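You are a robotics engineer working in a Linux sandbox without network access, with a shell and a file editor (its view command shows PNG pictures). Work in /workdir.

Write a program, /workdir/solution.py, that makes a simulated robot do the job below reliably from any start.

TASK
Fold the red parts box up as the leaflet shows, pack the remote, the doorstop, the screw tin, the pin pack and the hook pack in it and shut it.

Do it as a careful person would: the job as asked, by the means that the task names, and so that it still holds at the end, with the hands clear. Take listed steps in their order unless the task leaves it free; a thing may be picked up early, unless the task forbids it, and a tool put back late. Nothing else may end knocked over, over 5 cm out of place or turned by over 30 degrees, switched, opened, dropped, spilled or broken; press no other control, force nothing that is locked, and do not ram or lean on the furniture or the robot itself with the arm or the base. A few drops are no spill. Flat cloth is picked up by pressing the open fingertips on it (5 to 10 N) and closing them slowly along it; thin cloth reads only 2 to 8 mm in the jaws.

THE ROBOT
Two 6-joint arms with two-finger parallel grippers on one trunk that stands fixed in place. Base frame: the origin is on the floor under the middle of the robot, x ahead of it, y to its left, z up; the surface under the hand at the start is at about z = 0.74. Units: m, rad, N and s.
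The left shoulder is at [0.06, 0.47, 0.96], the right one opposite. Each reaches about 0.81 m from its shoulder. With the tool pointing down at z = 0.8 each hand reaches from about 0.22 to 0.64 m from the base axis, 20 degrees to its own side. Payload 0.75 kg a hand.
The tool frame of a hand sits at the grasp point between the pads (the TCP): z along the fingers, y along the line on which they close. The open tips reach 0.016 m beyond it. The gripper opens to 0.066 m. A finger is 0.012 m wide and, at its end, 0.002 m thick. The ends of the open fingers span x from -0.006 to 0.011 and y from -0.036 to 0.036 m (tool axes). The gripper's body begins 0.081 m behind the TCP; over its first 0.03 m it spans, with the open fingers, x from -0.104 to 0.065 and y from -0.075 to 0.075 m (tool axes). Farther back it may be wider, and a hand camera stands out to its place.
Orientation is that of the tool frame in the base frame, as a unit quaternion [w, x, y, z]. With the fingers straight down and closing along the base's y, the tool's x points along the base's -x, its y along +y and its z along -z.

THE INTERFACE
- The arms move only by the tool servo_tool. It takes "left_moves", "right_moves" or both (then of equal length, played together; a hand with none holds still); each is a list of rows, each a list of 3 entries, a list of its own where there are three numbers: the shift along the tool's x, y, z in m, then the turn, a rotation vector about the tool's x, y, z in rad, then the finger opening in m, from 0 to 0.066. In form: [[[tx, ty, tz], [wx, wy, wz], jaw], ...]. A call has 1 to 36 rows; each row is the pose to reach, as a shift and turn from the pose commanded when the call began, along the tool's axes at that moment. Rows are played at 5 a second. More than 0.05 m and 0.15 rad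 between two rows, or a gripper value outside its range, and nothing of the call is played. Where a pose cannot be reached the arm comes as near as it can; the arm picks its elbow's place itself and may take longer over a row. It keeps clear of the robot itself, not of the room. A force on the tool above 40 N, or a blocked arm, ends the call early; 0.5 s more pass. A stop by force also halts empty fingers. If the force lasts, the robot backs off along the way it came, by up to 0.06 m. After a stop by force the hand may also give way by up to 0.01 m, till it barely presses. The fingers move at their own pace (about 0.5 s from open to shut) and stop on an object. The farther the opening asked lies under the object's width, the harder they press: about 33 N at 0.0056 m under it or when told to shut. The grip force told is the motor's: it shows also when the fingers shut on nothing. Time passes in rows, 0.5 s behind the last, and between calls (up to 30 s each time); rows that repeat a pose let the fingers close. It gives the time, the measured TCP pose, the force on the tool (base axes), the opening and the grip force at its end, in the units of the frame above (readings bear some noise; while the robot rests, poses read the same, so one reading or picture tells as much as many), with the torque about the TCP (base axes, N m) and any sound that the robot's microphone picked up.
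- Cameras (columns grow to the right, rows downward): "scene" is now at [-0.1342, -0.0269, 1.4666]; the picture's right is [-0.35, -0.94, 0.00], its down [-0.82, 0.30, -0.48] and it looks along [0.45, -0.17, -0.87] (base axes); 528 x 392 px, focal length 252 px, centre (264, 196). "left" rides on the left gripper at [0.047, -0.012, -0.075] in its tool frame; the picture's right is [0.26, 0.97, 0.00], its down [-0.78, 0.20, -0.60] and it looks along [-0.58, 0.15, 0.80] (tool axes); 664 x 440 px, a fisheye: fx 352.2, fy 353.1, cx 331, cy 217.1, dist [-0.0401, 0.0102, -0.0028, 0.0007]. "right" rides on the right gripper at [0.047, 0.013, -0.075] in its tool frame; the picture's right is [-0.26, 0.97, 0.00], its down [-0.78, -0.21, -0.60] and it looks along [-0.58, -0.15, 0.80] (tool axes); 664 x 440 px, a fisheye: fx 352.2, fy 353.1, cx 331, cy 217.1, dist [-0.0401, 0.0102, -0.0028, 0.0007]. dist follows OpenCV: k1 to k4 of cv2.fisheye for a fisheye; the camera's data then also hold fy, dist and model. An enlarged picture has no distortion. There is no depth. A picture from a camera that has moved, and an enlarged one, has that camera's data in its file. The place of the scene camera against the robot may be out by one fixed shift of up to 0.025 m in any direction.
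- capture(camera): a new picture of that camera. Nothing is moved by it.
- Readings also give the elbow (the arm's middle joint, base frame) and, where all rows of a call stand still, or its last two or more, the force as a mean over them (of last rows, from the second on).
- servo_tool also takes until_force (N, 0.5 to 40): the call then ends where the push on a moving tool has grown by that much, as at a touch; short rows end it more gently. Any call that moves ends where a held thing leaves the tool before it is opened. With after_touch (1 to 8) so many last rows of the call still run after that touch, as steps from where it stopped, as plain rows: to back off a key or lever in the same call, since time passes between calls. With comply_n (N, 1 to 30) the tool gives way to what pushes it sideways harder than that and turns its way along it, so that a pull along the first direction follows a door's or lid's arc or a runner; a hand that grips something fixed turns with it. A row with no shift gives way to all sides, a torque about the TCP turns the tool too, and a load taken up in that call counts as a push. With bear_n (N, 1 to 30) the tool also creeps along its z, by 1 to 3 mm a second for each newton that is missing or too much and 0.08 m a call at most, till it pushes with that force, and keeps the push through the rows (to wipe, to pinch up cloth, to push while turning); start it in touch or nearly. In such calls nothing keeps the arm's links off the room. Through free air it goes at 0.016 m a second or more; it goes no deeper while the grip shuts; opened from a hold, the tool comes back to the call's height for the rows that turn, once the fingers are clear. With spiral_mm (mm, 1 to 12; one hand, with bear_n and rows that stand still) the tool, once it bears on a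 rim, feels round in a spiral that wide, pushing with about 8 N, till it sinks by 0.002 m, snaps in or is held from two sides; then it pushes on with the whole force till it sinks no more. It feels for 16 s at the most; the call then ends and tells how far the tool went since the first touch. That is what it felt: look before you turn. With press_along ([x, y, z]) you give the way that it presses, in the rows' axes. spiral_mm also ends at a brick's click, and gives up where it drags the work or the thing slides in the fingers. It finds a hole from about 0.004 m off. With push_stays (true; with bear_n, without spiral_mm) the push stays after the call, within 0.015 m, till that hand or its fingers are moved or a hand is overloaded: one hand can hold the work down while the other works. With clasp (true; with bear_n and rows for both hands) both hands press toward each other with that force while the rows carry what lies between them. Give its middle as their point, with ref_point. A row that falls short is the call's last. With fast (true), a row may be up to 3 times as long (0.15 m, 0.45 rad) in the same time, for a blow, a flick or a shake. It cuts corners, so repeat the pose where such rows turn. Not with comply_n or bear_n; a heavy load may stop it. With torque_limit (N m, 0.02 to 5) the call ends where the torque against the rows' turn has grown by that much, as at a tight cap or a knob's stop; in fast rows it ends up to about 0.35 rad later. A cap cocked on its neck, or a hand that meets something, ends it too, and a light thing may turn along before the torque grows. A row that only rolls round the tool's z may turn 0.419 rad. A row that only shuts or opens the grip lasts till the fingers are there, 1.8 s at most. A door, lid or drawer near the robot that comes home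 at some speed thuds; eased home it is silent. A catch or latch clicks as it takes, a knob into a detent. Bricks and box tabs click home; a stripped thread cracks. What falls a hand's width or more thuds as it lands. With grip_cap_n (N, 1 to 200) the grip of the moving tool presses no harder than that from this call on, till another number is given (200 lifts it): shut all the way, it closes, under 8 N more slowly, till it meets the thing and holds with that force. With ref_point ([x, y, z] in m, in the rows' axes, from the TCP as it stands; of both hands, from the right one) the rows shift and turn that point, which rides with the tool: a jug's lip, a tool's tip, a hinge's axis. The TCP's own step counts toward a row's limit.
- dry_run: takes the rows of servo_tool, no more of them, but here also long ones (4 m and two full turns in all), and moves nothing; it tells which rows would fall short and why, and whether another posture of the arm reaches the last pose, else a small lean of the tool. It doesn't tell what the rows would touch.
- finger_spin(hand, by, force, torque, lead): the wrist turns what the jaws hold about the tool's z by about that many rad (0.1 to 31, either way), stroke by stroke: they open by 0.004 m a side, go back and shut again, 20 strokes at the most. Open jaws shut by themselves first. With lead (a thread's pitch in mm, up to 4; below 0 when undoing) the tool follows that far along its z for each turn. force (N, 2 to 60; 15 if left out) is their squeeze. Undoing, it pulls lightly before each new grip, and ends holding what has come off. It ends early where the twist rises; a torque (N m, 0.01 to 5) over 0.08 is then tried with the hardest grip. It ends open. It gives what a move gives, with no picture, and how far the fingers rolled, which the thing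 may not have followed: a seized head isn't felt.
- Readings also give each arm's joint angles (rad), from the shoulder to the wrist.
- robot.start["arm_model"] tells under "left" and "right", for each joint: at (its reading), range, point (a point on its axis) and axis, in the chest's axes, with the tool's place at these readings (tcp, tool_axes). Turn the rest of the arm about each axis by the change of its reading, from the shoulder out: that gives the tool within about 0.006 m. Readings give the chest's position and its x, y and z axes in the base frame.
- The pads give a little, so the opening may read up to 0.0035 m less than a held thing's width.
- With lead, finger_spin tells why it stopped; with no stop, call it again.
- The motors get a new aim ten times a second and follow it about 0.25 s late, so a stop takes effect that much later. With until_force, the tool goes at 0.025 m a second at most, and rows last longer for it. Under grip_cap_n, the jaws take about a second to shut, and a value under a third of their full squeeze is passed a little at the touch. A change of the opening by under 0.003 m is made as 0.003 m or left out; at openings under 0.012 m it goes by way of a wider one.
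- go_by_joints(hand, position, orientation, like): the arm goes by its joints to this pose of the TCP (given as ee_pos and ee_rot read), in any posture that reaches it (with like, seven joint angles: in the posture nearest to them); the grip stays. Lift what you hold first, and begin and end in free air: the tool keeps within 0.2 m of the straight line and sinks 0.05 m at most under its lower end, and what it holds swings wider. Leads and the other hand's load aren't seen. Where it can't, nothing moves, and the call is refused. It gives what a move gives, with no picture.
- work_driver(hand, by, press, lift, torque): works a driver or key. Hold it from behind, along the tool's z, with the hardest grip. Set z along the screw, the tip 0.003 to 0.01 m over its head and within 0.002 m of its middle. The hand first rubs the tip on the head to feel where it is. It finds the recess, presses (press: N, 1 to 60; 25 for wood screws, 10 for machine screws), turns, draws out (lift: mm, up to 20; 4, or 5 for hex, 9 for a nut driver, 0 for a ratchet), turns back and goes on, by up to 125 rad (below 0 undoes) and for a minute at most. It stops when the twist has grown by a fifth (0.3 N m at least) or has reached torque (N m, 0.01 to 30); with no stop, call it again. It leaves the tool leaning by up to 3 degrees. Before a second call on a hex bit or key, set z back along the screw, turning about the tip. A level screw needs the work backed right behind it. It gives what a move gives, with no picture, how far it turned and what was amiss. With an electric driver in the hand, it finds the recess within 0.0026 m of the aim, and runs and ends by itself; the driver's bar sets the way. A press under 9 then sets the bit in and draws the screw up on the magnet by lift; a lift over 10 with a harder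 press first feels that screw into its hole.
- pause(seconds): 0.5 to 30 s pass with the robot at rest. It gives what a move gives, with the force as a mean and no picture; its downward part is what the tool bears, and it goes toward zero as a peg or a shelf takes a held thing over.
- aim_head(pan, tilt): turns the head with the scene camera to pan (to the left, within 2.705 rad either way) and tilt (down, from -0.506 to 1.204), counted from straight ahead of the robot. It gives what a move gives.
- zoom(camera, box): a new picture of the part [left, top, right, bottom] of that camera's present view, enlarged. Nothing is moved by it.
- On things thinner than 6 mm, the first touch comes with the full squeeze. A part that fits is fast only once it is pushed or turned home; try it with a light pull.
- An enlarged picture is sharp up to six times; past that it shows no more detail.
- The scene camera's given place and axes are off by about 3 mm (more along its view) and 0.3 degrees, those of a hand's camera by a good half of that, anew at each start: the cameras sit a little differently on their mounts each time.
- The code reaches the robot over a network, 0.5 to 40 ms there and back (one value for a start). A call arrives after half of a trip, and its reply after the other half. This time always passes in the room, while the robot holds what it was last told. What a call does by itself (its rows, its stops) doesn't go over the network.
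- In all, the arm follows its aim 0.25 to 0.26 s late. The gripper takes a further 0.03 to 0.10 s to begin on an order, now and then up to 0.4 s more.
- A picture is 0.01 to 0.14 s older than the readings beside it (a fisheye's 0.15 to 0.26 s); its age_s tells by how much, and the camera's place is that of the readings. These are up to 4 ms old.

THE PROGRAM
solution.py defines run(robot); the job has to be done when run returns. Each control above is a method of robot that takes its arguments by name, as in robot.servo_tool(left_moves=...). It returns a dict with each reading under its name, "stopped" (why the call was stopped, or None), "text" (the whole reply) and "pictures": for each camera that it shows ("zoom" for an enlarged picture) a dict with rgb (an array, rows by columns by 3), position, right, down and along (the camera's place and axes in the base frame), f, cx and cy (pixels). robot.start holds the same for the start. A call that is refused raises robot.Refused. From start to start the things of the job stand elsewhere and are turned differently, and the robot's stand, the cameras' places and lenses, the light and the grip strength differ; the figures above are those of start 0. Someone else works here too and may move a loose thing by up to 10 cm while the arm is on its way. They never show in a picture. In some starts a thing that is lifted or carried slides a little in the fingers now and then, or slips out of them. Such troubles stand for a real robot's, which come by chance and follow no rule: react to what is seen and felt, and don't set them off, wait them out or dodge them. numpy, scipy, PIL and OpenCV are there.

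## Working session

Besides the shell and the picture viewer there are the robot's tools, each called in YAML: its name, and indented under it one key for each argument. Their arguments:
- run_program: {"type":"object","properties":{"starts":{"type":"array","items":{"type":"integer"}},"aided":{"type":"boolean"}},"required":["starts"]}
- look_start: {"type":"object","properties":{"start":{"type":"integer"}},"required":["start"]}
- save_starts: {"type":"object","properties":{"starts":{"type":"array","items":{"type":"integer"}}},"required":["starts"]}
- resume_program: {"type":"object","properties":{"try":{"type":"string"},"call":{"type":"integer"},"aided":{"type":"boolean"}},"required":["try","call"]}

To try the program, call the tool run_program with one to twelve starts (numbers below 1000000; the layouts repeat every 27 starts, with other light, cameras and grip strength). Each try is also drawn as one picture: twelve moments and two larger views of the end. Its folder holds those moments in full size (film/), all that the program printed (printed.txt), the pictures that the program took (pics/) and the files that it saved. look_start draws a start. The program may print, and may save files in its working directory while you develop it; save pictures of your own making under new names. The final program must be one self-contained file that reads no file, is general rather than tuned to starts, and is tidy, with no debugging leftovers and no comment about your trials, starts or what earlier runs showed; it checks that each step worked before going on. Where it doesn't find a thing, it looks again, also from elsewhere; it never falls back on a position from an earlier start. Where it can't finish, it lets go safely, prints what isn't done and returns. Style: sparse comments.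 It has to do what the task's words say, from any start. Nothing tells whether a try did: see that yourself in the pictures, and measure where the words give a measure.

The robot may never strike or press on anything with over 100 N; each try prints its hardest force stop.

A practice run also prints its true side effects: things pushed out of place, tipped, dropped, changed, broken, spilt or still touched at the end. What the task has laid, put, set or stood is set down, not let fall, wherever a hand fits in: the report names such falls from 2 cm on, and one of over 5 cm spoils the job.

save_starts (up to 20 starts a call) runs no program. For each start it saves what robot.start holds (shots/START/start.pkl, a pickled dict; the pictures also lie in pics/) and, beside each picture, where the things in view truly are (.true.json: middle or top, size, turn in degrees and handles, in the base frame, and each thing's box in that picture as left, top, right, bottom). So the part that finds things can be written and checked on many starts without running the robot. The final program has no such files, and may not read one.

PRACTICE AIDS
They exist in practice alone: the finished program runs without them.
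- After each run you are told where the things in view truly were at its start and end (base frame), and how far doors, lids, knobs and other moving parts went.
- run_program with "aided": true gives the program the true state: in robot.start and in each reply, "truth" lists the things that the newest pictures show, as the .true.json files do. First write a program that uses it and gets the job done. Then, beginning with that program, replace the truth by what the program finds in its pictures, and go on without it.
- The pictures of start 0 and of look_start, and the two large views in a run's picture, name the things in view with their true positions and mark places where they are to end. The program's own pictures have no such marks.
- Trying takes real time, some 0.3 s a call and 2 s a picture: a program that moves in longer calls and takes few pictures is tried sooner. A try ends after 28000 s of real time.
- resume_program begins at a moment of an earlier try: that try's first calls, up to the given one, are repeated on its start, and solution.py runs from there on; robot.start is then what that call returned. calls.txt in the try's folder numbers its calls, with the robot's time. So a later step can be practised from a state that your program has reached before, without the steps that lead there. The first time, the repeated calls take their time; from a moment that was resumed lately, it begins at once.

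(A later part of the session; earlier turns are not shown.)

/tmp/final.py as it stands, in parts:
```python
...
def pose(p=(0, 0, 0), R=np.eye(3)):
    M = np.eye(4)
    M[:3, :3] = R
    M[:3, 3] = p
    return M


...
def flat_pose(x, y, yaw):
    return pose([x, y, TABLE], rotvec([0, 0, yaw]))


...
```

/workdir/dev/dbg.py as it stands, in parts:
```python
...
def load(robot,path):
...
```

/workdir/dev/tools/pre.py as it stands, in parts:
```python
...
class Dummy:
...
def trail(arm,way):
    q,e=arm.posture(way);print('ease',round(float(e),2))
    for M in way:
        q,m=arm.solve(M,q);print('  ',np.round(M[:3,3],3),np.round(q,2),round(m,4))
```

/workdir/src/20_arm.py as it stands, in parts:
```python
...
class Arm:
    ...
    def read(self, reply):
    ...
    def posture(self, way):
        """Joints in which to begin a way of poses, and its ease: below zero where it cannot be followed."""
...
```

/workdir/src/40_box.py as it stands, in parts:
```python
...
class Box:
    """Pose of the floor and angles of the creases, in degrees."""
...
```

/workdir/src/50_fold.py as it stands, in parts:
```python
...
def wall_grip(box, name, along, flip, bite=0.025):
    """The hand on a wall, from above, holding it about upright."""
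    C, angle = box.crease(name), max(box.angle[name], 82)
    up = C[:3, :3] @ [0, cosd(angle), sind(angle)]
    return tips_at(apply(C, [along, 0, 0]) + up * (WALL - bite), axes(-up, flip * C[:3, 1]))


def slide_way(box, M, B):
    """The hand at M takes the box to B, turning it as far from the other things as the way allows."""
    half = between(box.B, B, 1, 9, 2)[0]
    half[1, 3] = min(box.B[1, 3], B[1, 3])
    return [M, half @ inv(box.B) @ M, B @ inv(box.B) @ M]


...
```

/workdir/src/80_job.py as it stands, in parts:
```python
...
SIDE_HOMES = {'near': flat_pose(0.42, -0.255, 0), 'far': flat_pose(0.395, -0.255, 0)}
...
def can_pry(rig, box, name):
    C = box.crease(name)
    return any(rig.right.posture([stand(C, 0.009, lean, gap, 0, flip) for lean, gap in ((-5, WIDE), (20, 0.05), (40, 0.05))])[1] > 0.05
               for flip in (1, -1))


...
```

View /tmp/m.png

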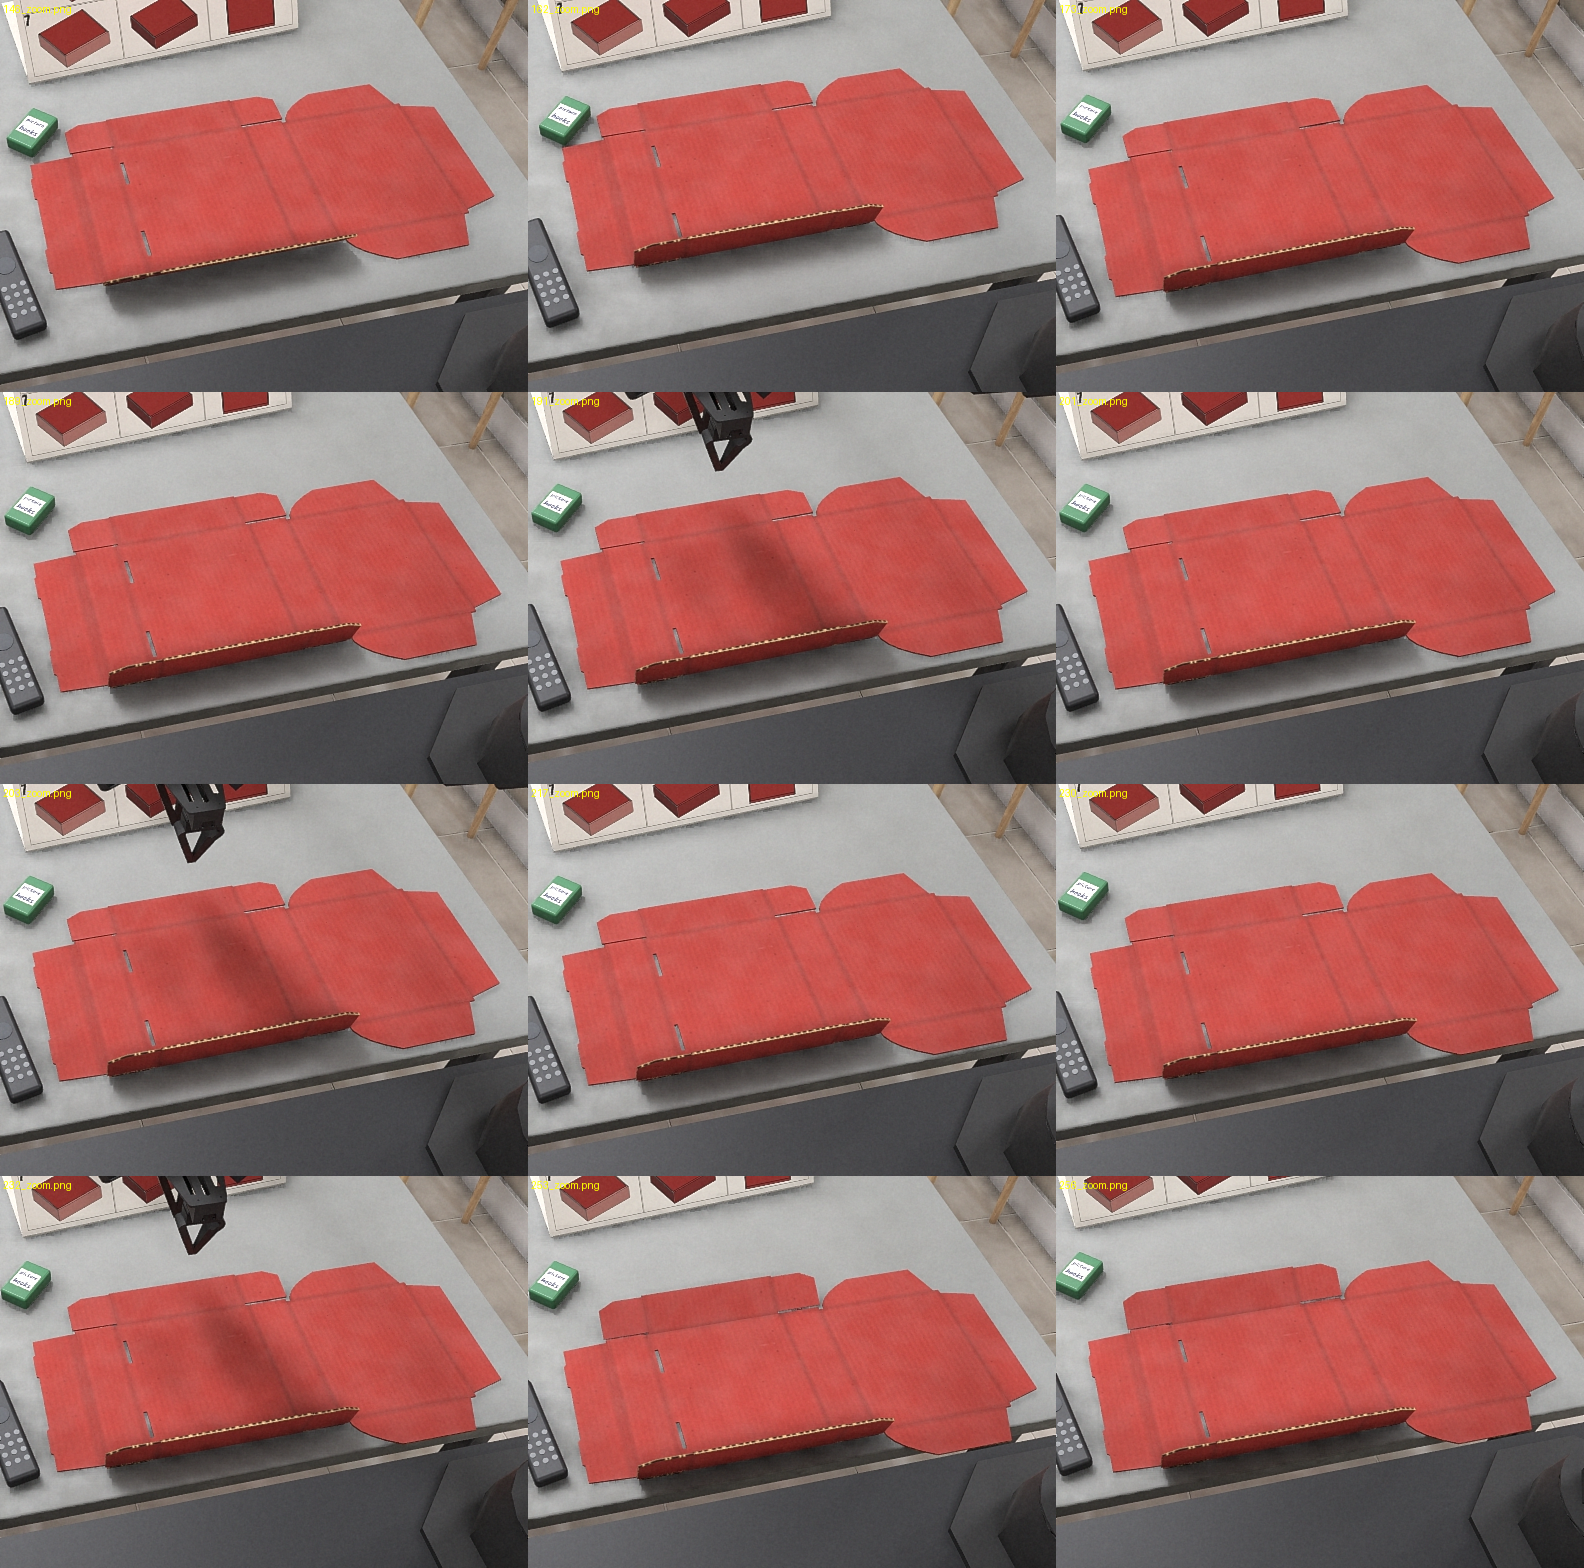

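```bash
cd /workdir && cat src/30_blank.py src/35_survey.py src/40_box.py src/42_track.py; cat /tmp/pre.py; cat dev/dbg.py
```

```text
# The blank's frame: origin under the middle of its floor, y toward the front wall, z up.
CARD = 0.003
SIDE, FRONT, WALL = 0.1015, 0.0915, 0.0532
EAR_HINGE, EAR_END, RIM, INNER, INNER_END = 0.0882, 0.1485, 0.1446, 0.1515, 0.2027
WING, WING_END, FLAP, FLAP_END = 0.0963, 0.1421, 0.318, 0.3633
HALF_OUTLINE = [(0.038, INNER_END), (0.039, 0.2057), (0.072, 0.2057), (0.073, INNER_END), (0.096, INNER_END),
                (0.099, 0.147), (0.1025, RIM), (0.105, 0.1483), (0.1425, 0.1483), (0.1527, 0.129), (0.1527, 0.089),
                (0.1547, 0.089), (0.1547, -0.089), (0.1527, -0.089), (0.1527, -0.129), (0.1427, -0.1486),
                (0.105, -0.1486), (0.0975, -RIM), (0.0965, -0.151), (0.1052, -0.1544), (0.1153, -0.1604),
                (0.1253, -0.1713), (0.1341, -0.185), (WING_END, -0.201), (WING_END, -0.2944), (0.0975, -0.312),
                (0.0975, -0.319), (0.0924, -0.319), (0.0804, -FLAP_END)]
OUTLINE = np.array(HALF_OUTLINE + [(-x, y) for x, y in HALF_OUTLINE[::-1]])


def edge_points(corners, step=0.004):
    """Points along a clockwise polygon, with their outward normals."""
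    points, normals = [], []
    for a, b in zip(corners, np.roll(corners, -1, 0)):
        length = norm(b - a)
        if length > 0.012:
            d = (b - a) / length
            for t in np.linspace(0.003, length - 0.003, int(length / step)):
                points.append([*(a + d * t), CARD])
                normals.append([-d[1], d[0], 0])
    return np.array(points), np.array(normals)


EDGE, EDGE_OUT = edge_points(OUTLINE)


def find_edges(view, M, X, out, reach):
    """Where the card's edge shows near the points X, for a camera at M: indices, pixels, normals."""
    uv, n = across_edge(view, M, X, np.cross(out, EZ), out)
    s = np.arange(-reach - 1, reach + 1.1, 0.5)
    red = sample(view.red, uv[:, None] + s[None, :, None] * n[:, None])
    drop = red[:, :-4] - red[:, 4:]
    k, i = drop[:, 1:-1].argmax(1) + 1, np.arange(len(uv))
    a, b, c = drop[i, k - 1], drop[i, k], drop[i, k + 1]
    found = uv + (s[k + 2] + np.clip(0.25 * (a - c) / np.minimum(a - 2 * b + c, -1e-6), -0.5, 0.5))[:, None] * n
    inside = sample(view.red, found - 4 * n)
    good = ((b > 0.3 * inside) & (inside > 30) & view.holds(found, 8) & ((X - M[:3, 3]) @ M[:3, 2] > 0.02)
            & (sample(view.lum, found + 6 * n) > 0.6 * sample(view.lum, found - 4 * n)))
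    return i[good], found[good], n[good]


def fit_camera(view, B):
    """The camera's pose in the frame of the flat blank, which is near B, and the fit's information."""
    M = inv(B) @ view.M
    for reach in (40, 28, 18, 10, 6, 4):
        i, found, n = find_edges(view, M, EDGE, EDGE_OUT, reach)
        if len(i) < 50:
            return None

        def off(x):
            uv = view.project(EDGE[i], M @ pose(x[:3], rotvec(x[3:])))
            return ((uv - found) * n).sum(1), np.r_[x[:3] * 20, x[3:] * 2] * reach
        x, left, information = fit(off, np.zeros(6), max(reach / 6, 0.5))
        M = M @ pose(x[:3], rotvec(x[3:]))
    close = abs(left) < 1
    return (M, information) if close.mean() > 0.7 and close.sum() > 50 else None


def is_red(rgb):
    r, g, b = np.moveaxis(rgb.astype(np.float32), -1, 0)
    return (r > 1.55 * g + 4) & (r > 1.5 * b + 4) & (g - b < 0.2 * (r - b) + 4)


def table_grid(cell, z=TABLE, x=(0.05, 0.9), y=(-0.85, 0.6)):
    xs, ys = np.meshgrid(np.arange(*x, cell), np.arange(*y, cell), indexing='ij')
    return np.stack([xs, ys, np.full(xs.shape, z)], -1)


def search_blank(view):
    """Best match of the flat blank's outline with the red on the table."""
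    cell, half = 0.005, 80
    grid = table_grid(cell)
    rgb, seen = view.warp(grid)
    red = is_red(rgb) & seen
    hidden = ~seen | (rgb.max(-1) < 0.5 * np.median(rgb[red][:, 0]) if red.any() else False)
    score = np.where(red, 1, np.where(hidden, 0, -1)).astype(np.float32)
    best = (-1,)
    for yaw in np.radians(np.arange(0, 360, 2)):
        shape = np.zeros((2 * half + 1,) * 2, np.uint8)
        corners = OUTLINE @ rotvec([0, 0, yaw])[:2, :2].T / cell + half
        cv2.fillPoly(shape, [np.round(corners[:, ::-1] * 8).astype(np.int32)], 1, shift=3)
        match = cv2.filter2D(score, -1, shape.astype(np.float32), borderType=cv2.BORDER_CONSTANT) / shape.sum()
        i, j = np.unravel_index(match.argmax(), match.shape)
        best = max(best, (match[i, j], *grid[i, j, :2], wrap(yaw)))
    return flat_pose(*best[1:])


def twist_between(A, B):
    D = inv(A) @ B
    return np.r_[D[:3, 3], logrot(D[:3, :3])]


def calibrate(rig, sightings, B):
    """Fit the arms' errors and the blank's pose to the camera poses seen from the flat blank."""
    n = len(ERROR_SPREAD)
    floor = np.diag([0.0005] * 3 + [0.002] * 3) ** 2
    notes = [(rig.arms.index(v.arm), v, v.arm.levers(v.q), M, np.linalg.cholesky(inv(inv(H + np.eye(6)) + floor)).T)
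             for v, M, H in sightings]

    def off(x):
        blank = flat_pose(*x[-3:])
        parts = [W @ twist_between(blank @ M, v.arm.true_pose(v.q, x[k * n:k * n + n], levers) @ v.arm.camera(v))
                 for k, v, levers, M, W in notes]
        return np.concatenate(parts), x[:2 * n] / np.tile(ERROR_SPREAD, 2)
    x = np.r_[rig.left.error, rig.right.error, B[:2, 3], yaw_of(B)]
    x = fit(off, fit(off, x, 30, 2)[0], 3, 2)[0]
    for k, arm in enumerate(rig.arms):
        arm.error = x[k * n:k * n + n]
        arm.goal = arm.true_pose(arm.q_goal)
    return flat_pose(*x[-3:])


PARKED = {'left': (0.22, 0.42, 1.08), 'right': (0.3, -0.62, 1.08)}


def leaning(arm, p, tilt, spin=0, side=0):
    """The hand at p, tilted away from its shoulder; without spin its camera looks the same way."""
    out = unit((p - arm.points[0]) * [1, 1, 0])
    across = np.cross(EZ, out)
    return turn(out, side) @ turn(across, -tilt) @ turn(EZ, spin) @ axes(-EZ, across)


def park(rig, arm):
    M = pose(PARKED[arm.name], DOWN)
    if norm(arm.goal - M) > 0.01:
        rig.travel(arm, M, arm.posture([M])[0])


def viewpoints(arm, B):
    """Varied poses from which a hand's camera sees the flat blank."""
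    if arm.name == 'right':
        places = [(-.08, -.08, .24, 0, -40, 0), (-.02, -.16, .18, -15, 50, 0), (0, 0, .17, 0, 135, 0),
                  (0, -.03, .18, -15, 70, -20), (-.03, -.25, .16, -20, 10, 15), (-.06, 0, .16, 10, -35, 25),
                  (0, .02, .16, 15, -115, 15), (0, -.1, .15, 25, -85, -10), (-.05, -.1, .18, -15, -40, -20)]
    else:
        places = [(-.05, .2, .17, 0, 0, 0), (-.07, .09, .14, 40, 90, 0), (.05, .16, .15, 35, -90, 0),
                  (-.02, .1, .17, 30, 150, 0), (.08, .38, .2, 15, -35, 0), (-.1, .33, .17, -10, 25, 0),
                  (0, .25, .19, 10, 0, 25), (0, .22, .18, 10, -45, -20)]
    for x, y, height, tilt, spin, side in places:
        p = apply(B, [x, y, height])
        p[0] = np.clip(p[0], 0.28, 0.46)
        out = (p - arm.points[0]) * [1, 1, 0]
        p -= unit(out) * max(norm(out) - 0.55 - 0.2 * sind(tilt), 0)
        yield pose(p, leaning(arm, p, tilt, spin, side))


def find_blank(rig):
    """The flat blank's pose by the scene camera's given place, and that camera's pose in the blank's frame."""
    for y in (-0.12, -0.25, 0, -0.12):
        B = search_blank(rig.aim_head(np.array([0.42, y, TABLE])))
        view = rig.zoom(apply(B, EDGE), 10)
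        found = fit_camera(view, B)
        if found:
            return B, found[0], view.given
    raise Failed('the flat box is not to be seen')


def sight_blank(rig, arm, B):
    """The hand camera's poses in the blank's frame, at varied postures of the arm."""
    for M in viewpoints(arm, B):
        q, ease = arm.posture([M])
        if ease > 0:
            with contextlib.suppress(Stopped):
                rig.travel(arm, M, q)
                arm.note_lag()
                rig.move(arm, [arm.goal])
                view = rig.hand_view(arm)
                found = fit_camera(view, B)
                if found:
                    yield view, *found
    park(rig, arm)


def survey(rig):
    """Find the flat blank and, by looking at it, calibrate both arms and the scene camera."""
    for arm in rig.arms:
        park(rig, arm)
    for _ in range(3):
        B, before, _ = find_blank(rig)
        sightings = []
        for arm in rig.arms[::-1]:
            seen = list(sight_blank(rig, arm, B))
            _, after, given = find_blank(rig)
            if len(seen) < 4 or norm(apply(inv(after), EDGE) - apply(inv(before), EDGE), axis=1).max() > 0.006:
                print('survey again', len(seen), norm(apply(inv(after), EDGE) - apply(inv(before), EDGE), axis=1).max())  # dbg
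                break
            sightings += seen
            B = calibrate(rig, sightings, B)
            print('B', B[:2, 3], np.degrees(yaw_of(B)), len(sightings), norm(apply(inv(after), EDGE) - apply(inv(before), EDGE), axis=1).max(), np.round(arm.error * 1000))  # dbg
        else:
            rig.scene_shift = B @ after @ inv(given)
            return Box(B)
    raise Failed('the hands do not see the flat box lying still')


def mirrored(points):
    return points + [(-x, y) for x, y in points[::-1]]


def panel_table():
    """name: parent, a point of its crease, the way from there to its free edge, its corners; all as it lies flat."""
    table = {
        'floor': (None, (0, 0), (0, 1), mirrored([(SIDE, FRONT), (SIDE, -FRONT)])),
        'front': ('floor', (0, FRONT), (0, 1), mirrored([(0.1025, RIM), (0.1025, FRONT)])),
        'top': ('front', (0, RIM), (0, 1), mirrored([(0.099, INNER), (0.099, RIM)])),
        'inner': ('top', (0, INNER), (0, 1), mirrored(HALF_OUTLINE[:5] + [(0.099, INNER)])),
        'back': ('floor', (0, -FRONT), (0, -1), mirrored([(0.1025, -FRONT), (0.1025, -RIM)])),
        'lid': ('back', (0, -RIM), (0, -1), mirrored([(0.0975, -RIM), (0.0975, -FLAP)])),
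        'flap': ('lid', (0, -FLAP), (0, -1), mirrored([(0.0924, -FLAP), (0.0804, -FLAP_END)]))}
    ear = [(0.105, EAR_HINGE), (0.105, EAR_END), (0.1425, EAR_END), (0.1527, 0.129), (0.1527, EAR_HINGE)]
    side = [(SIDE, 0.089), (SIDE + WALL, 0.089), (SIDE + WALL, -0.089), (SIDE, -0.089)]
    wing = HALF_OUTLINE[18:26]
    for name, s in (('near', -1), ('far', 1)):
        table[name] = ('floor', (s * SIDE, 0), (s, 0), [(s * x, y) for x, y in side][::s])
        table[name + ' wing'] = ('lid', (s * WING, -0.248), (s, 0), [(s * x, y) for x, y in wing][::s])
        for end, e in (('front', 1), ('back', -1)):
            table[f'{name} {end} ear'] = (name, (s * 0.128, e * EAR_HINGE), (0, e),
                                          [(s * x, e * y) for x, y in ear][::s * e])
    return {name: (parent, np.array([*at, CARD / 2]), np.array([*out, 0.]), np.array(corners))
            for name, (parent, at, out, corners) in table.items()}


PANELS = panel_table()


class Box:
    """Pose of the floor and angles of the creases, in degrees."""

    def __init__(self, B):
        self.B = B
        self.angle = dict.fromkeys(PANELS, 0.)
        self.fixed = set()

    def but(self, B, angles):
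        other = Box(B)
        other.angle, other.fixed = {**self.angle, **angles}, self.fixed
        return other

    def lid_down(self):
        """The lid's angle against the floor: 180 when it is shut."""
        return self.angle['back'] + self.angle['lid']

    def frames(self):
        frames, angles = {None: self.B}, {**self.angle, 'flap': 87} if self.lid_down() > 174 else self.angle
        for name, (parent, at, out, _) in PANELS.items():
            frames[name] = frames[parent] @ about(at, np.cross(out, EZ), angles[name])
        return frames

    def crease(self, name):
        """Frame on a crease: x along it, y toward the unfolded panel, z off the parent's inner face."""
        parent, at, out, _ = PANELS[name]
        return self.frames()[parent] @ pose(at, np.c_[np.cross(out, EZ), out, EZ])


NAMES = list(PANELS)
CHART_CORNER = np.array([-0.2, -0.4])


def chart_panels():
    """Which panel lies at each square millimetre of the flat blank."""
    chart = np.full((400, 650), 255, np.uint8)
    for k, name in enumerate(NAMES):
        corners = (PANELS[name][3] - CHART_CORNER)[:, ::-1] * 8000 - 4
        cv2.fillPoly(chart, [np.round(corners).astype(np.int32)], k, shift=3)
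    return chart


CHART = chart_panels()


def panel_at(xy):
    i = np.clip(np.nan_to_num((xy - CHART_CORNER) * 1000), 0, np.array(CHART.shape) - 1).astype(int)
    return CHART[i[..., 0], i[..., 1]]


def panel_edges():
    """Points round every panel but the floor: place, way out, panel, and whether the edge is cut or a crease."""
    parts = []
    for k, name in list(enumerate(NAMES))[1:]:
        X, out = edge_points(PANELS[name][3])
        kin = [j for j, other in enumerate(NAMES) if other == PANELS[name][0] or PANELS[other][0] == name]
        parts.append((X, out, np.full(len(X), k), ~np.isin(panel_at((X + 0.002 * out)[:, :2]), kin)))
    return map(np.concatenate, zip(*parts))


RIM_AT, RIM_OUT, RIM_PANEL, RIM_CUT = panel_edges()


def family(name):
    return [name] + [kin for child in NAMES if PANELS[child][0] == name for kin in family(child)]


def placed_edges(box, eye, i):
    """The edge points i on the faces that the eye sees: place, way along, way out."""
    frames = box.frames()
    F = np.array([frames[name] for name in NAMES])[RIM_PANEL[i]]
    X = (F[:, :3, :3] @ RIM_AT[i, :, None])[..., 0] + F[:, :3, 3]
    out, normal = (F[:, :3, :3] @ RIM_OUT[i, :, None])[..., 0], F[:, :3, 2]
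    behind = ((eye - X) * normal).sum(1, keepdims=True) < 0
    return X - CARD * normal * behind, np.cross(out, normal), out


def card_along(box, eye, X):
    """For each panel, how far past the points X the rays from the eye meet it."""
    frames, reach = box.frames(), norm(X - eye, axis=1)
    past = np.full((len(NAMES), len(X)), np.inf)
    for k, name in enumerate(NAMES):
        back = inv(frames[name])
        e, d = apply(back, eye), (X - eye) @ back[:3, :3].T
        t = (CARD / 2 - e[2]) / (d[:, 2] + 1e-12)
        past[k] = np.where(panel_at(e[:2] + t[:, None] * d[:, :2]) == k, (t - 1) * reach, np.inf)
    return past


def red_edges(box, eye, names):
    """The edge points of these panels at which the eye sees the red end."""
    i = np.flatnonzero(np.isin(RIM_PANEL, [NAMES.index(name) for name in names]))
    X, along, out = placed_edges(box, eye, i)
    ray = (X - eye) / norm(X - eye, axis=1, keepdims=True)
    aside = np.cross(along, ray)
    aside *= np.sign((aside * out).sum(1, keepdims=True)) / (norm(aside, axis=1, keepdims=True) + 1e-9)
    inner, outer = np.split(card_along(box, eye, np.r_[X - 0.004 * out, X + 0.004 * aside]), 2, axis=1)
    inner[RIM_PANEL[i], np.arange(len(i))] = np.inf
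    shows_cut = RIM_CUT[i] & ((out * ray).sum(1) < -0.35) & (outer.min(0) > 0.008) & (box.lid_down() < 160)
    return i[(inner.min(0) > 0) & (np.isinf(outer.min(0)) | shows_cut)]


def tint_drop(view, uv, n, reach):
    """How much the red falls off across edges, at steps of half a pixel along their normals."""
    s = np.arange(-reach - 1.5, reach + 1.6, 0.5)
    tint = sample(view.tint, uv[:, None] + s[None, :, None] * n[:, None])
    return s[3:-3], (tint[:, :-6] - tint[:, 6:]) * (tint[:, :-6] > 0.25)


def edge_support(view, box, names):
    """For each red edge point that should be in sight, how clearly it shows."""
    eye = view.M[:3, 3]
    uv, n = across_edge(view, view.M, *placed_edges(box, eye, red_edges(box, eye, names)))
    support = np.clip(tint_drop(view, uv, n, 1)[1].max(1) / 0.2, 0, 1)
    return support[view.holds(uv, 4) & ((sample(view.dark, uv) < 0.5) | (support > 0.5))]


def showing(view, box):
    """The share of the box's edges that show where they should."""
    support = edge_support(view, box, NAMES)
    return support.sum() / max(len(support), 150)


def moved(B, x):
    return flat_pose(*(B[:2, 3] + x[:2]), yaw_of(B) + x[2])


def search_box(view, box, names):
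    """Move the box to where these panels' edges match the picture best."""
    eye = view.M[:3, 3]
    i = red_edges(box, eye, names)
    X, along, out = placed_edges(box, eye, i[::len(i) // 200 + 1])
    n, local, start = across_edge(view, view.M, X, along, out)[1], apply(inv(box.B), X), box.B[:2, 3]
    for span, step, twists in ((0.12, 0.01, np.arange(-30, 31, 3)), (0.015, 0.003, np.arange(-4, 4.1, 1))):
        blur = 0.6 * step * view.f[0] / norm(box.B[:3, 3] - eye)
        slopes = np.dstack(np.gradient(cv2.GaussianBlur(np.clip(view.tint, 0.2, 0.4), (0, 0), blur))[::-1])
        slopes = np.pad(slopes, ((1, 1), (1, 1), (0, 0)))
        shifts = np.mgrid[-span:span + 1e-6:step, -span:span + 1e-6:step, :1].reshape(3, -1).T
        scores = []
        for twist in np.radians(twists):
            uv = view.project(apply(moved(box.B, [0, 0, twist]), local) + shifts[:, None])
            u, v = np.moveaxis(np.clip(uv + 1, 0, np.array(slopes.shape[1::-1]) - 1).astype(int), -1, 0)
            scores.append(-(slopes[v, u] * n).sum((1, 2)) * (1 - norm(box.B[:2, 3] + shifts[:, :2] - start, axis=1)))
        a, b = np.unravel_index(np.argmax(scores), np.shape(scores))
        box.B = moved(box.B, [*shifts[b, :2], np.radians(twists[a])])


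def refine_box(view, box, names, free, reaches):
    """Fit the box's pose and the free creases' angles to the edges of these panels."""
    eye = view.M[:3, 3]
    for reach in reaches:
        i = red_edges(box, eye, names)
        uv, n = across_edge(view, view.M, *placed_edges(box, eye, i))
        s, drop = tint_drop(view, uv, n, reach)
        near = np.clip(drop, 0, None) ** 4 * (abs(s - s[(drop - 0.01 * abs(s)).argmax(1), None]) < 1.6)
        good = (drop.max(1) > 0.1) & view.holds(uv, 4)
        found = (uv + n * (near @ s / (near.sum(1) + 1e-12))[:, None])[good]

        def changed(x):
            return box.but(moved(box.B, x), {name: box.angle[name] + 100 * d for name, d in zip(free, x[3:])})

        def off(x):
            return ((view.project(placed_edges(changed(x), eye, i[good])[0]) - found) * n[good]).sum(1), np.r_[15 * x[:3], 60 * x[3:]]
        best = changed(fit(off, np.zeros(3 + len(free)), 0.2 * reach + 0.3, 2)[0])
        box.B, box.angle = best.B, best.angle


def read_box(view, box, unknown):
    """Update the box from a picture; unknown gives the range of the creases that have been worked on."""
    if box.lid_down() > 75 or 'lid' in unknown:
        # The print on the lid's outside counts as red.
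        within = ndimage.binary_erosion(ndimage.binary_fill_holes(view.tint > 0.3), iterations=2)
        view.tint[within & ndimage.binary_dilation(view.tint < 0.3, iterations=2)] = 0.5
    unsure = {kin for name in unknown for kin in family(name)}
    known = [name for name in NAMES if name not in unsure]
    free = [name for name in NAMES if abs(box.angle[name]) > 15 and name not in box.fixed]
    search_box(view, box, known)
    refine_box(view, box, known, [name for name in free if name in known], (5, 3))
    if unknown:
        ranges = [np.arange(least, most + 1., 6 if name == 'back' and 'lid' in unknown else 2) for name, (least, most) in unknown.items()]
        states = [box.but(box.B, dict(zip(unknown, angles))) for angles in itertools.product(*ranges)]
        scores = np.array([(edge_support(view, state, unsure) - 0.35).sum() for state in states])
        # A panel seen face on looks alike over a wide range; the expected angle then decides.
        for name in set(unknown) & {'far', 'far wing'}:
            scores = np.minimum(scores, 0.93 * scores.max()) - [0.001 * abs(state.angle[name] - box.angle[name]) for state in states]
        box.angle = states[scores.argmax()].angle
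    refine_box(view, box, NAMES, sorted({*free, *unknown}), (3, 2))
    box.angle.update({name: np.clip(box.angle[name], *limits) for name, limits in unknown.items()})
    return showing(view, box)


def zoom_on(rig, box, unknown, margin):
    states = [box.but(box.B, dict(zip(unknown, angles))) for angles in itertools.product(*(np.linspace(*r, 4) for r in unknown.values()))]
    X = np.concatenate([placed_edges(state, box.B[:3, 3], np.arange(0, len(RIM_AT), 9))[0] for state in states])
    return rig.zoom(np.concatenate([X + step for step in ring(margin, 0, 4)]))


def locate(rig, box, unknown={}, held=()):
    """Look where the box is now, and how the creases in unknown stand; those in held have not changed."""
    for margin, turns in ((0.03, [0]), (0.14, [0, 0.8, -0.8])):
        view = zoom_on(rig, box, unknown, margin)
        for yaw in turns:
            found = box.but(moved(box.B, [0, 0, yaw]), {})
            found.fixed = box.fixed | set(held)
            note(rig, found, unknown) if not yaw else 0  # dbg
            share = read_box(view, found, unknown)
            print('   locate', round(share, 2), astr(found), '| T', tstr(rig.last))  # dbg
            if share > 0.7:
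                box.B, box.angle = found.B, found.angle
                return
    raise Stopped('the box is not to be seen')
import glob
src=''.join(open(f).read() for f in sorted(glob.glob('/workdir/src/*.py')))+open('/workdir/dev/dbg.py').read()
exec(src)
class Dummy:
    start=None;Refused=Exception
def trail(arm,way):
    q,e=arm.posture(way);print('ease',round(float(e),2))
    for M in way:
        q,m=arm.solve(M,q);print('  ',np.round(M[:3,3],3),np.round(q,2),round(m,4))


import pickle, json, os
np.set_printoptions(precision=4, suppress=True, linewidth=200)
def show(rig,arm,tag='',B=None):
    M=arm.where();G=arm.goal;p=apply(M,EZ*TIP);g=apply(G,EZ*TIP)
    if B is not None: p=apply(inv(B),p);g=apply(inv(B),g)
    s=[k+': '+str(v) for k,v in rig.reply.items() if 'sound' in k or 'heard' in k]
    print(f"{tag:8s} t={rig.clock:.0f} {arm.name[0]} tip",np.round(p*1000,1),'off',np.round((p-g)*1000,1),'rot',np.round(np.degrees(logrot(M[:3,:3]@G[:3,:3].T)),1),'F',arm.force,'w',arm.width,arm.squeeze,*s)
def truth(r,B=None):
    o=[]
    for t in r.get('truth',[]):
        if t['name']=='red parts box': o.append(f"box {t['centre']} yaw {t['yaw']} tilt {t['tilt']}")
        elif 'now' in t and 'red parts' in t['name']: o.append(f"{t['name'][14:]}={t['now']:.0f}") if abs(t['now'])>.4 else 0
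    print('   TRUTH','; '.join(o))
class Counting:
    def __init__(s,robot,n=0): s._r=robot;s.n=n;s.start=robot.start;s.Refused=robot.Refused
    def __getattr__(s,k):
        if k.startswith('_'): raise AttributeError(k)
        f=getattr(s._r,k)
        def g(**kw):
            s.n+=1;r=f(**kw);s.zooms=s.__dict__.get('zooms',0)+(k=='zoom')
            if k in('servo_tool','go_by_joints'):
                h=kw.get('hand') or ('left' if 'left_moves' in kw else 'right');w,x,y,z=r[h+'_ee_rot'];Rm=Rotation.from_quat([x,y,z,w]).as_matrix()
                open('trace.txt','a').write(f"{s.n} t={r['clock']:.0f} {k[:5]} {h[0]} n={len(kw.get(h+'_moves',[]))} p={np.round(np.array(r[h+'_ee_pos'])*1000)} z={np.round(Rm[:,2],2)} w={r[h+'_grip_width']} {r[h+'_finger_force']} F={r[h+'_ft_force']} | {tstr(r)}\n")
            if r.get('stopped'): print('STOP',s.n,k,r['stopped'])
            for l in r.get('text','').split('\n'):
                if k in('servo_tool','go_by_joints','pause') and not l.startswith(('clock','left_','right_','chest','head pan','right joints allow','left joints allow','stops so far','stopped in')): print('NOTE',s.n,l,[x for x in r if not x.startswith(('clock','left','right','chest','head','text','truth','pictures','stopped'))])
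            return r
        return g
def _enc(o):
    if isinstance(o,Arm): return ('ARM',dict(o.__dict__))
    return o
def save(rig,name,**extra):
    d={k:v for k,v in rig.__dict__.items() if k not in('robot','left','right','arms','wide','last')}
    w=dict(rig.wide.__dict__);w.pop('arm',None)
    pickle.dump((rig.robot.n,d,[dict(a.__dict__) for a in rig.arms],w,rig.robot.start,extra),open(f'ck_{name}.pkl','wb'))
    print('CHECKPOINT',name,'call',rig.robot.n)
def load(robot,path):
    n,d,arms,w,start,extra=pickle.load(open(path,'rb'))
    robot=Counting(robot,n);robot.start=start
    rig=Rig.__new__(Rig);rig.clicks=0;rig.__dict__.update(d);rig.robot=robot;rig.arms=[]
    for a in arms:
        A=Arm.__new__(Arm);A.push=NO_PUSH;A.__dict__.update(a);rig.arms.append(A)
    rig.left,rig.right=rig.arms
    rig.wide=View.__new__(View);rig.wide.__dict__.update(w)
    return rig,extra
def look(rig,B,c=(0,0,0),r=0.13):
    z=rig.zoom(apply(B,np.array(c)+np.array([[r,r,0],[-r,-r,0],[r,-r,0],[-r,r,0]])));print('      ',tstr(rig.last));return z
def resume(robot,path,n=None):
    rig,ex=load(robot,'/workdir/runs/'+path);box=Box(None);box.__dict__.update(ex['box'])
    if n:
        rig.robot.n=n;rig.ask('pause',seconds=.5)
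        for a in rig.arms:
            a.jaw=min(a.width,OPEN);a.restart();M=pose(PARKED[a.name],DOWN);rig.travel(a,M,a.posture([M])[0])
    return rig,box
def go_on(rig,box,*steps):
    try:
        for step in steps:
            step(rig,box);save(rig,step.__name__,box=box.__dict__)
    except Failed as why: print('GIVEN UP',why)
    clear_hands(rig)
def tipat(p,R,y=0): return pose(np.asarray(p)-R@[0.0025,y,TIP],R)
def peek(rig,arm,side=-1,half=60):
    """zoom of the hand camera on a fingertip"""
    v=rig.hand_view(arm) if not hasattr(arm,'tipuv') else None
    if v is not None: arm.mount0=v.mount;arm.tipuv=(v.f,v.c,v.k)
    V=View.__new__(View);V.f,V.c,V.k=arm.tipuv;V.M=arm.mount0
    uv=V.project(np.array([.0025,side*(arm.width/2+.0015),TIP]))
    r=rig.robot.zoom(camera=arm.name,box=[int(uv[0]-half*1.5),int(uv[1]-half),int(uv[0]+half*1.5),int(uv[1]+half)]);truth(r)
TN={'right side':'near','left side':'far','front wall':'front','wall top':'top','inner wall':'inner','back wall':'back','lid':'lid','lid flap':'flap','right lid wing':'near wing','left lid wing':'far wing'}
for a,b in(('right','near'),('left','far')):
    for e_ in('front','back'): TN[f'{a} {e_} ear']=f'{b} {e_} ear'
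def angs(r): return {TN[t['name'][14:]]:t['now'] for t in r.get('truth',[]) if 'now' in t and t['name'][14:] in TN}
QUIET=[]
def tstr(r):
    b=[f"{t['centre']} {t['yaw']-180 if t['yaw']>0 else t['yaw']+180:.0f}/{t['tilt']}" for t in r.get('truth',[]) if t['name']=='red parts box']
    return ' '.join(b)+' '+' '.join(f"{''.join(w[0] for w in k.split()) if ' ' in k else k}={v:.0f}" for k,v in sorted(angs(r).items()) if abs(v)>.5 and k not in QUIET)
def S(rig,arm,C,tag,flip=1):
    p=apply(inv(C)@arm.where(),[.0025,-flip*(arm.width+GAP)/2,TIP]);d=np.degrees(logrot(arm.where()[:3,:3]@arm.goal[:3,:3].T))@C[:3,:3]
    print(f"{tag:22s} anchor",np.round(p*1000,1),'rot',np.round(d,1),'Fz',arm.force[2],'w',arm.width,arm.squeeze,'|',tstr(rig.reply))
def true_box(rig,box,lid=False):
    look_at=apply(box.B,[[.16,.2,0],[-.16,-.37,0],[.16,-.37,0],[-.16,.2,0]])
    if lid: rig.zoom(apply(box.B,[[.14,-.2,0],[-.14,-.37,0],[.14,-.37,0],[-.14,-.2,0]]));box.angle.update(angs(rig.last))
    rig.zoom(look_at);r=rig.last;box.angle.update(angs(r))
    P=[];Q=[]
    for t in r['truth']:
        n=TN.get(t['name'][14:])
        if t['name']=='red parts box': P.append([0,0]);Q.append(t['centre'][:2]);yaw=np.radians(t['yaw']-180)
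        elif n in('near','far','front','back'): P.append(PANELS[n][1][:2]);Q.append(t['pivot'][:2])
    P,Q=np.array(P),np.array(Q)
    if len(P)>2:
        a,b=P-P.mean(0),Q-Q.mean(0);yaw=np.arctan2((a[:,0]*b[:,1]-a[:,1]*b[:,0]).sum(),(a*b).sum())
    c=Q.mean(0)-rotvec([0,0,yaw])[:2,:2]@P.mean(0)
    T=flat_pose(*c,yaw)
    if not hasattr(rig,'true_off'): rig.true_off=box.B@inv(T)
    box.B=rig.true_off@T;return box
def astr(box): return f"{np.round(box.B[:2,3],3)} {np.degrees(yaw_of(box.B)):.1f} "+' '.join(f"{''.join(w[0] for w in k.split()) if ' ' in k else k}={v:.0f}" for k,v in box.angle.items() if abs(v)>.5 and k not in box.fixed)
def truth_of(rig,name):
    for t in rig.reply.get('truth',[]):
        if t['name']==name: print('   TRUE',name,t['centre'],t['yaw'],t['tilt'])

def note(rig,box,unknown):
    T=[t for t in rig.last.get('truth',[]) if t['name']=='red parts box']
    with open('locates.pkl','ab') as f: pickle.dump(dict(zoom=rig.robot.zooms,n=rig.robot.n,B=box.B,angle=dict(box.angle),fixed=set(box.fixed),unknown=unknown,shift=rig.scene_shift,T=T,TA=angs(rig.last)),f)
```

```bash
cd /workdir && cat runs/083_start57/printed.txt | cut -c1-200 | tail -60; cat > /tmp/r1.py <<'E'
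exec(open('/tmp/pre.py').read())
rig,ex=load(Dummy(),'/workdir/runs/083_start57/ck_survey.pkl')
arm=rig.right
for x in (0.35,0.36,0.365,0.37,0.375,0.38,0.39):
  box=Box(flat_pose(x,-0.253,0));box.angle.update(near=81,far=30)
  B=SIDE_HOMES['far']
  out=[]
  for flip in (1,-1):
    M=wall_grip(box,'near',0,flip);way=slide_way(box,M,B)
    out.append(round(float(arm.posture([way[0]@pose([0,0,-.09])]+way)[1]),3))
  print(x,out,can_pry(rig,box,'far'))
box=Box(flat_pose(0.365,-0.253,0));box.angle.update(near=81,far=30)
for flip in (1,-1):
    M=wall_grip(box,'near',0,flip);way=slide_way(box,M,B);trail(arm,[way[0]@pose([0,0,-.09])]+way)
print(arm.limits)
E
python3 /tmp/r1.py
```

```text
0.35 [-0.344, -0.365] True
0.36 [-0.144, -0.165] True
0.365 [-0.044, -0.065] True
0.37 [0.056, 0.035] True
0.375 [0.155, 0.135] True
0.38 [0.255, 0.234] True
0.39 [0.338, 0.328] True
ease -0.04
   [ 0.245 -0.25   0.874] [ 0.94 -0.06  2.32 -0.14  0.8  -0.48] 0.0
   [ 0.257 -0.25   0.785] [ 0.9   0.23  2.37 -0.22  0.47 -0.41] 0.0
   [ 0.272 -0.252  0.785] [ 0.86  0.24  2.34 -0.21  0.48 -0.47] 0.0
   [ 0.287 -0.252  0.785] [ 0.82  0.26  2.3  -0.2   0.49 -0.52] 0.0
ease -0.07
   [ 0.245 -0.256  0.874] [ 0.93 -0.07  2.34 -0.14  0.8   2.66] 0.0
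   [ 0.257 -0.256  0.785] [ 0.9   0.22  2.39 -0.23  0.46  2.73] 0.0
   [ 0.272 -0.258  0.785] [ 0.85  0.23  2.36 -0.22  0.47  2.68] 0.0
   [ 0.287 -0.258  0.785] [ 0.81  0.25  2.32 -0.21  0.48  2.62] 0.0
[[-3.0543  3.0543]
 [-1.8151  1.2217]
 [ 0.0349  3.1067]
 [-3.0543  3.0543]
 [-1.8326  2.1991]
 [-3.0543  3.0543]]
```

```bash
cd /workdir && grep -v '^\s*$' runs/083_start57/printed.txt | cut -c1-180 | tail -50; for d in runs/07[6-9]* runs/08[01]*; do echo $d $(grep -c 'STEP the far is not' $d/printed.txt) $(grep -c 'STEP the near is not' $d/printed.txt) $(grep -c 'pry stopped' $d/printed.txt) $(grep -c 'out of reach' $d/printed.txt); done
```

```text
want 68/36/0.0476      anchor [ 1.3 -9.6  2.5] rot [-0.6 -0.3  0. ] Fz 30.8 w 0.045 7.0 | [0.471, -0.278, 0.741] 22/0 near=64
pinch -1.0 28 0.0518   anchor [ 1.  -9.7  1.9] rot [-0.3  0.   0.1] Fz 16.1 w 0.0468 7.5 | [0.473, -0.278, 0.741] 22/0 near=27
   pry stopped: the edge sticks
   locate 0.99 [ 0.475 -0.282] 20.7 near=26 | T [0.477, -0.277, 0.742] 21/0 
STEP the near is not up 1 t=106
flip 1 0
touch                  anchor [ -0.8 -15.5   2. ] rot [-0.2  0.3 -0.1] Fz 20.8 w 0.0654 0.1 | [0.477, -0.277, 0.741] 21/0 near=27
pinch -1.0 26 0.0580   anchor [ -0.4 -14.7   1.7] rot [ 0.   0.2 -0. ] Fz 23.5 w 0.0598 7.7 | [0.477, -0.277, 0.741] 21/0 near=27
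want 75/36/0.0479      anchor [ -0.3 -15.6   2.3] rot [-1.2  0.1 -0. ] Fz 24.3 w 0.0425 0.0 | [0.477, -0.277, 0.741] 21/0 near=86
pinch -1.0 33 0.0544   anchor [ -0.8 -11.6   1.9] rot [-0.1  0.2 -0.1] Fz 15.1 w 0.0462 3.1 | [0.476, -0.278, 0.741] 21/0 near=46
want 115/40/0.0184     anchor [ -0.6 -12.7   2.4] rot [-0.5  0.  -0.1] Fz 25.6 w 0.0136 0.1 | [0.477, -0.277, 0.741] 21/0 near=120
left                   anchor [  0.4 -16.  124.1] rot [-0.5  0.3 -0.4] Fz -5.4 w 0.0496 0.1 | [0.486, -0.276, 0.742] 20/0 near=62
   locate 0.98 [ 0.483 -0.282] 19.2 near=62 | T [0.486, -0.276, 0.742] 20/0 near=62
STEP the near is not up 2 t=135
STEP the box is not in place 0 t=135
   locate 0.98 [ 0.426 -0.253] -0.4 near=62 | T [0.428, -0.248, 0.742] 0/0 
flip 1 0
touch                  anchor [  0.  -36.6   1.9] rot [-0.2  0.1 -0.1] Fz 26.9 w 0.0651 0.1 | [0.428, -0.248, 0.741] 0/0 near=62
want 138/40/0.0217     anchor [  0.4 -36.1   2.8] rot [-0.2  0.5  0.3] Fz 27.0 w 0.0211 3.7 | [0.428, -0.248, 0.741] 0/0 near=142 nbe=-15 nfe=-15
left                   anchor [  0.7 -38.6 123.1] rot [-0.7 -0.  -0.3] Fz -5.6 w 0.0657 0.1 | [0.436, -0.249, 0.742] 0/0 near=82
   locate 0.99 [ 0.433 -0.254] -0.5 near=81 | T [0.436, -0.249, 0.742] 0/0 
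STEP the far is not up 0 t=173
STEP the box is not in place 0 t=173
   locate 0.99 [ 0.395 -0.254] 0.1 near=81 | T [0.397, -0.249, 0.742] 1/0 
flip -1 0
touch                  anchor [ 0.8 -9.7  1.7] rot [-0.  -0.2  0.3] Fz 25.1 w 0.0654 0.0 | [0.398, -0.249, 0.741] 1/0 near=82
pinch -2.5 0 0.0602    anchor [ 0.5 -9.   2. ] rot [ 0.3 -0.1  0.2] Fz 17.7 w 0.0605 10.3 | [0.398, -0.249, 0.741] 1/0 far=1 near=82
want 46/36/0.0561      anchor [  1.3 -11.3   1.3] rot [-1.2  0.1 -0.6] Fz 21.3 w 0.0474 0.0 | [0.396, -0.249, 0.741] 0/0 near=82
   pry stopped: the edge slipped
   locate 0.99 [ 0.393 -0.254] -0.1 near=81 | T [0.395, -0.249, 0.742] 0/0 
STEP the far is not up 1 t=210
flip -1 0
touch                  anchor [  0.6 -10.1   2. ] rot [-0.2  0.2  0.2] Fz 26.8 w 0.0642 0.7 | [0.395, -0.249, 0.741] 0/0 near=82
pinch -2.0 0 0.0603    anchor [  0.6 -10.4   1.9] rot [0.2 0.3 0.2] Fz 15.0 w 0.0608 10.6 | [0.395, -0.249, 0.741] 0/0 far=1 near=82
want 46/36/0.0564      anchor [  1.5 -10.8   2.1] rot [-0.4 -0.2  0.2] Fz 18.3 w 0.0552 8.7 | [0.393, -0.249, 0.741] 0/0 far=43 near=82
pinch -1.0 16 0.0579   anchor [  1.2 -11.8   1.9] rot [-0.5 -0.2  0.7] Fz 18.1 w 0.0536 8.1 | [0.39, -0.25, 0.741] 0/0 far=17 near=82
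want 61/36/0.0521      anchor [  1.1 -11.6   1.6] rot [-0.2 -0.2  0.3] Fz 19.7 w 0.0496 7.2 | [0.39, -0.25, 0.741] 0/0 far=58 near=82
pinch -1.0 24 0.0549   anchor [  0.8 -13.2   1.7] rot [-0.9 -0.2  0.6] Fz 20.0 w 0.048 4.5 | [0.387, -0.25, 0.741] 0/0 far=26 near=82
want 69/36/0.0477      anchor [  0.2 -11.7   1.9] rot [-0.5 -0.   0.2] Fz 15.7 w 0.0434 6.4 | [0.387, -0.25, 0.741] 0/0 far=65 near=82
pinch -1.0 29 0.0523   anchor [ -0.1 -13.1   1.9] rot [-1.2 -0.2  0.5] Fz 19.6 w 0.0437 6.0 | [0.385, -0.251, 0.741] 0/0 far=30 near=82
want 115/40/0.0149     anchor [ -0.2 -14.7   1.4] rot [-0.7 -0.1  0.3] Fz 28.9 w 0.0155 8.5 | [0.384, -0.251, 0.741] 0/0 far=108 near=82
left                   anchor [  2.6 -10.5 117.6] rot [-0.6 -0.1 -0.2] Fz -5.9 w 0.0456 0.1 | [0.385, -0.251, 0.742] 1/0 far=55 near=82
   locate 0.99 [ 0.383 -0.255] 0.1 near=81 far=56 | T [0.385, -0.251, 0.742] 1/0 
STEP the far is not up 2 t=257
flip -1 0
touch                  anchor [ -1.  -34.6   2. ] rot [-0.4  0.1  0.6] Fz 25.3 w 0.0654 0.0 | [0.385, -0.251, 0.741] 1/0 far=55 near=82
want 138/40/0.0187     anchor [ -1.3 -32.5   1.7] rot [-0.2 -0.1  0.4] Fz 23.5 w 0.0183 2.6 | [0.385, -0.251, 0.741] 1/0 far=139 fbe=-10 ffe=-10 near=82
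left                   anchor [ -1.5 -33.6 121.5] rot [-0.2  0.2  0.2] Fz -5.7 w 0.0648 0.1 | [0.382, -0.251, 0.742] 1/0 far=80 near=82
   locate 0.99 [ 0.38  -0.255] 0.1 near=81 far=80 | T [0.382, -0.251, 0.742] 1/0 
CHECKPOINT raise_sides call 181
runs/076_start0 4 3 6 0
runs/076_start10 2 0 1 0
runs/076_start13 4 3 12 0
runs/076_start9 3 3 10 0
runs/077_start37 5 4 6 1
runs/077_start39 4 3 8 0
runs/077_start42 4 5 6 0
runs/077_start45 3 4 9 2
runs/078_start45 0 0 0 8
runs/079_start28 3 5 5 0
runs/079_start30 3 2 3 1
runs/079_start32 4 4 7 1
runs/079_start35 5 3 8 1
runs/080_start30 0 0 0 0
runs/081_start38 3 3 4 2
runs/081_start41 4 4 7 0
runs/081_start43 4 3 6 0
runs/081_start44 4 11 9 0
```

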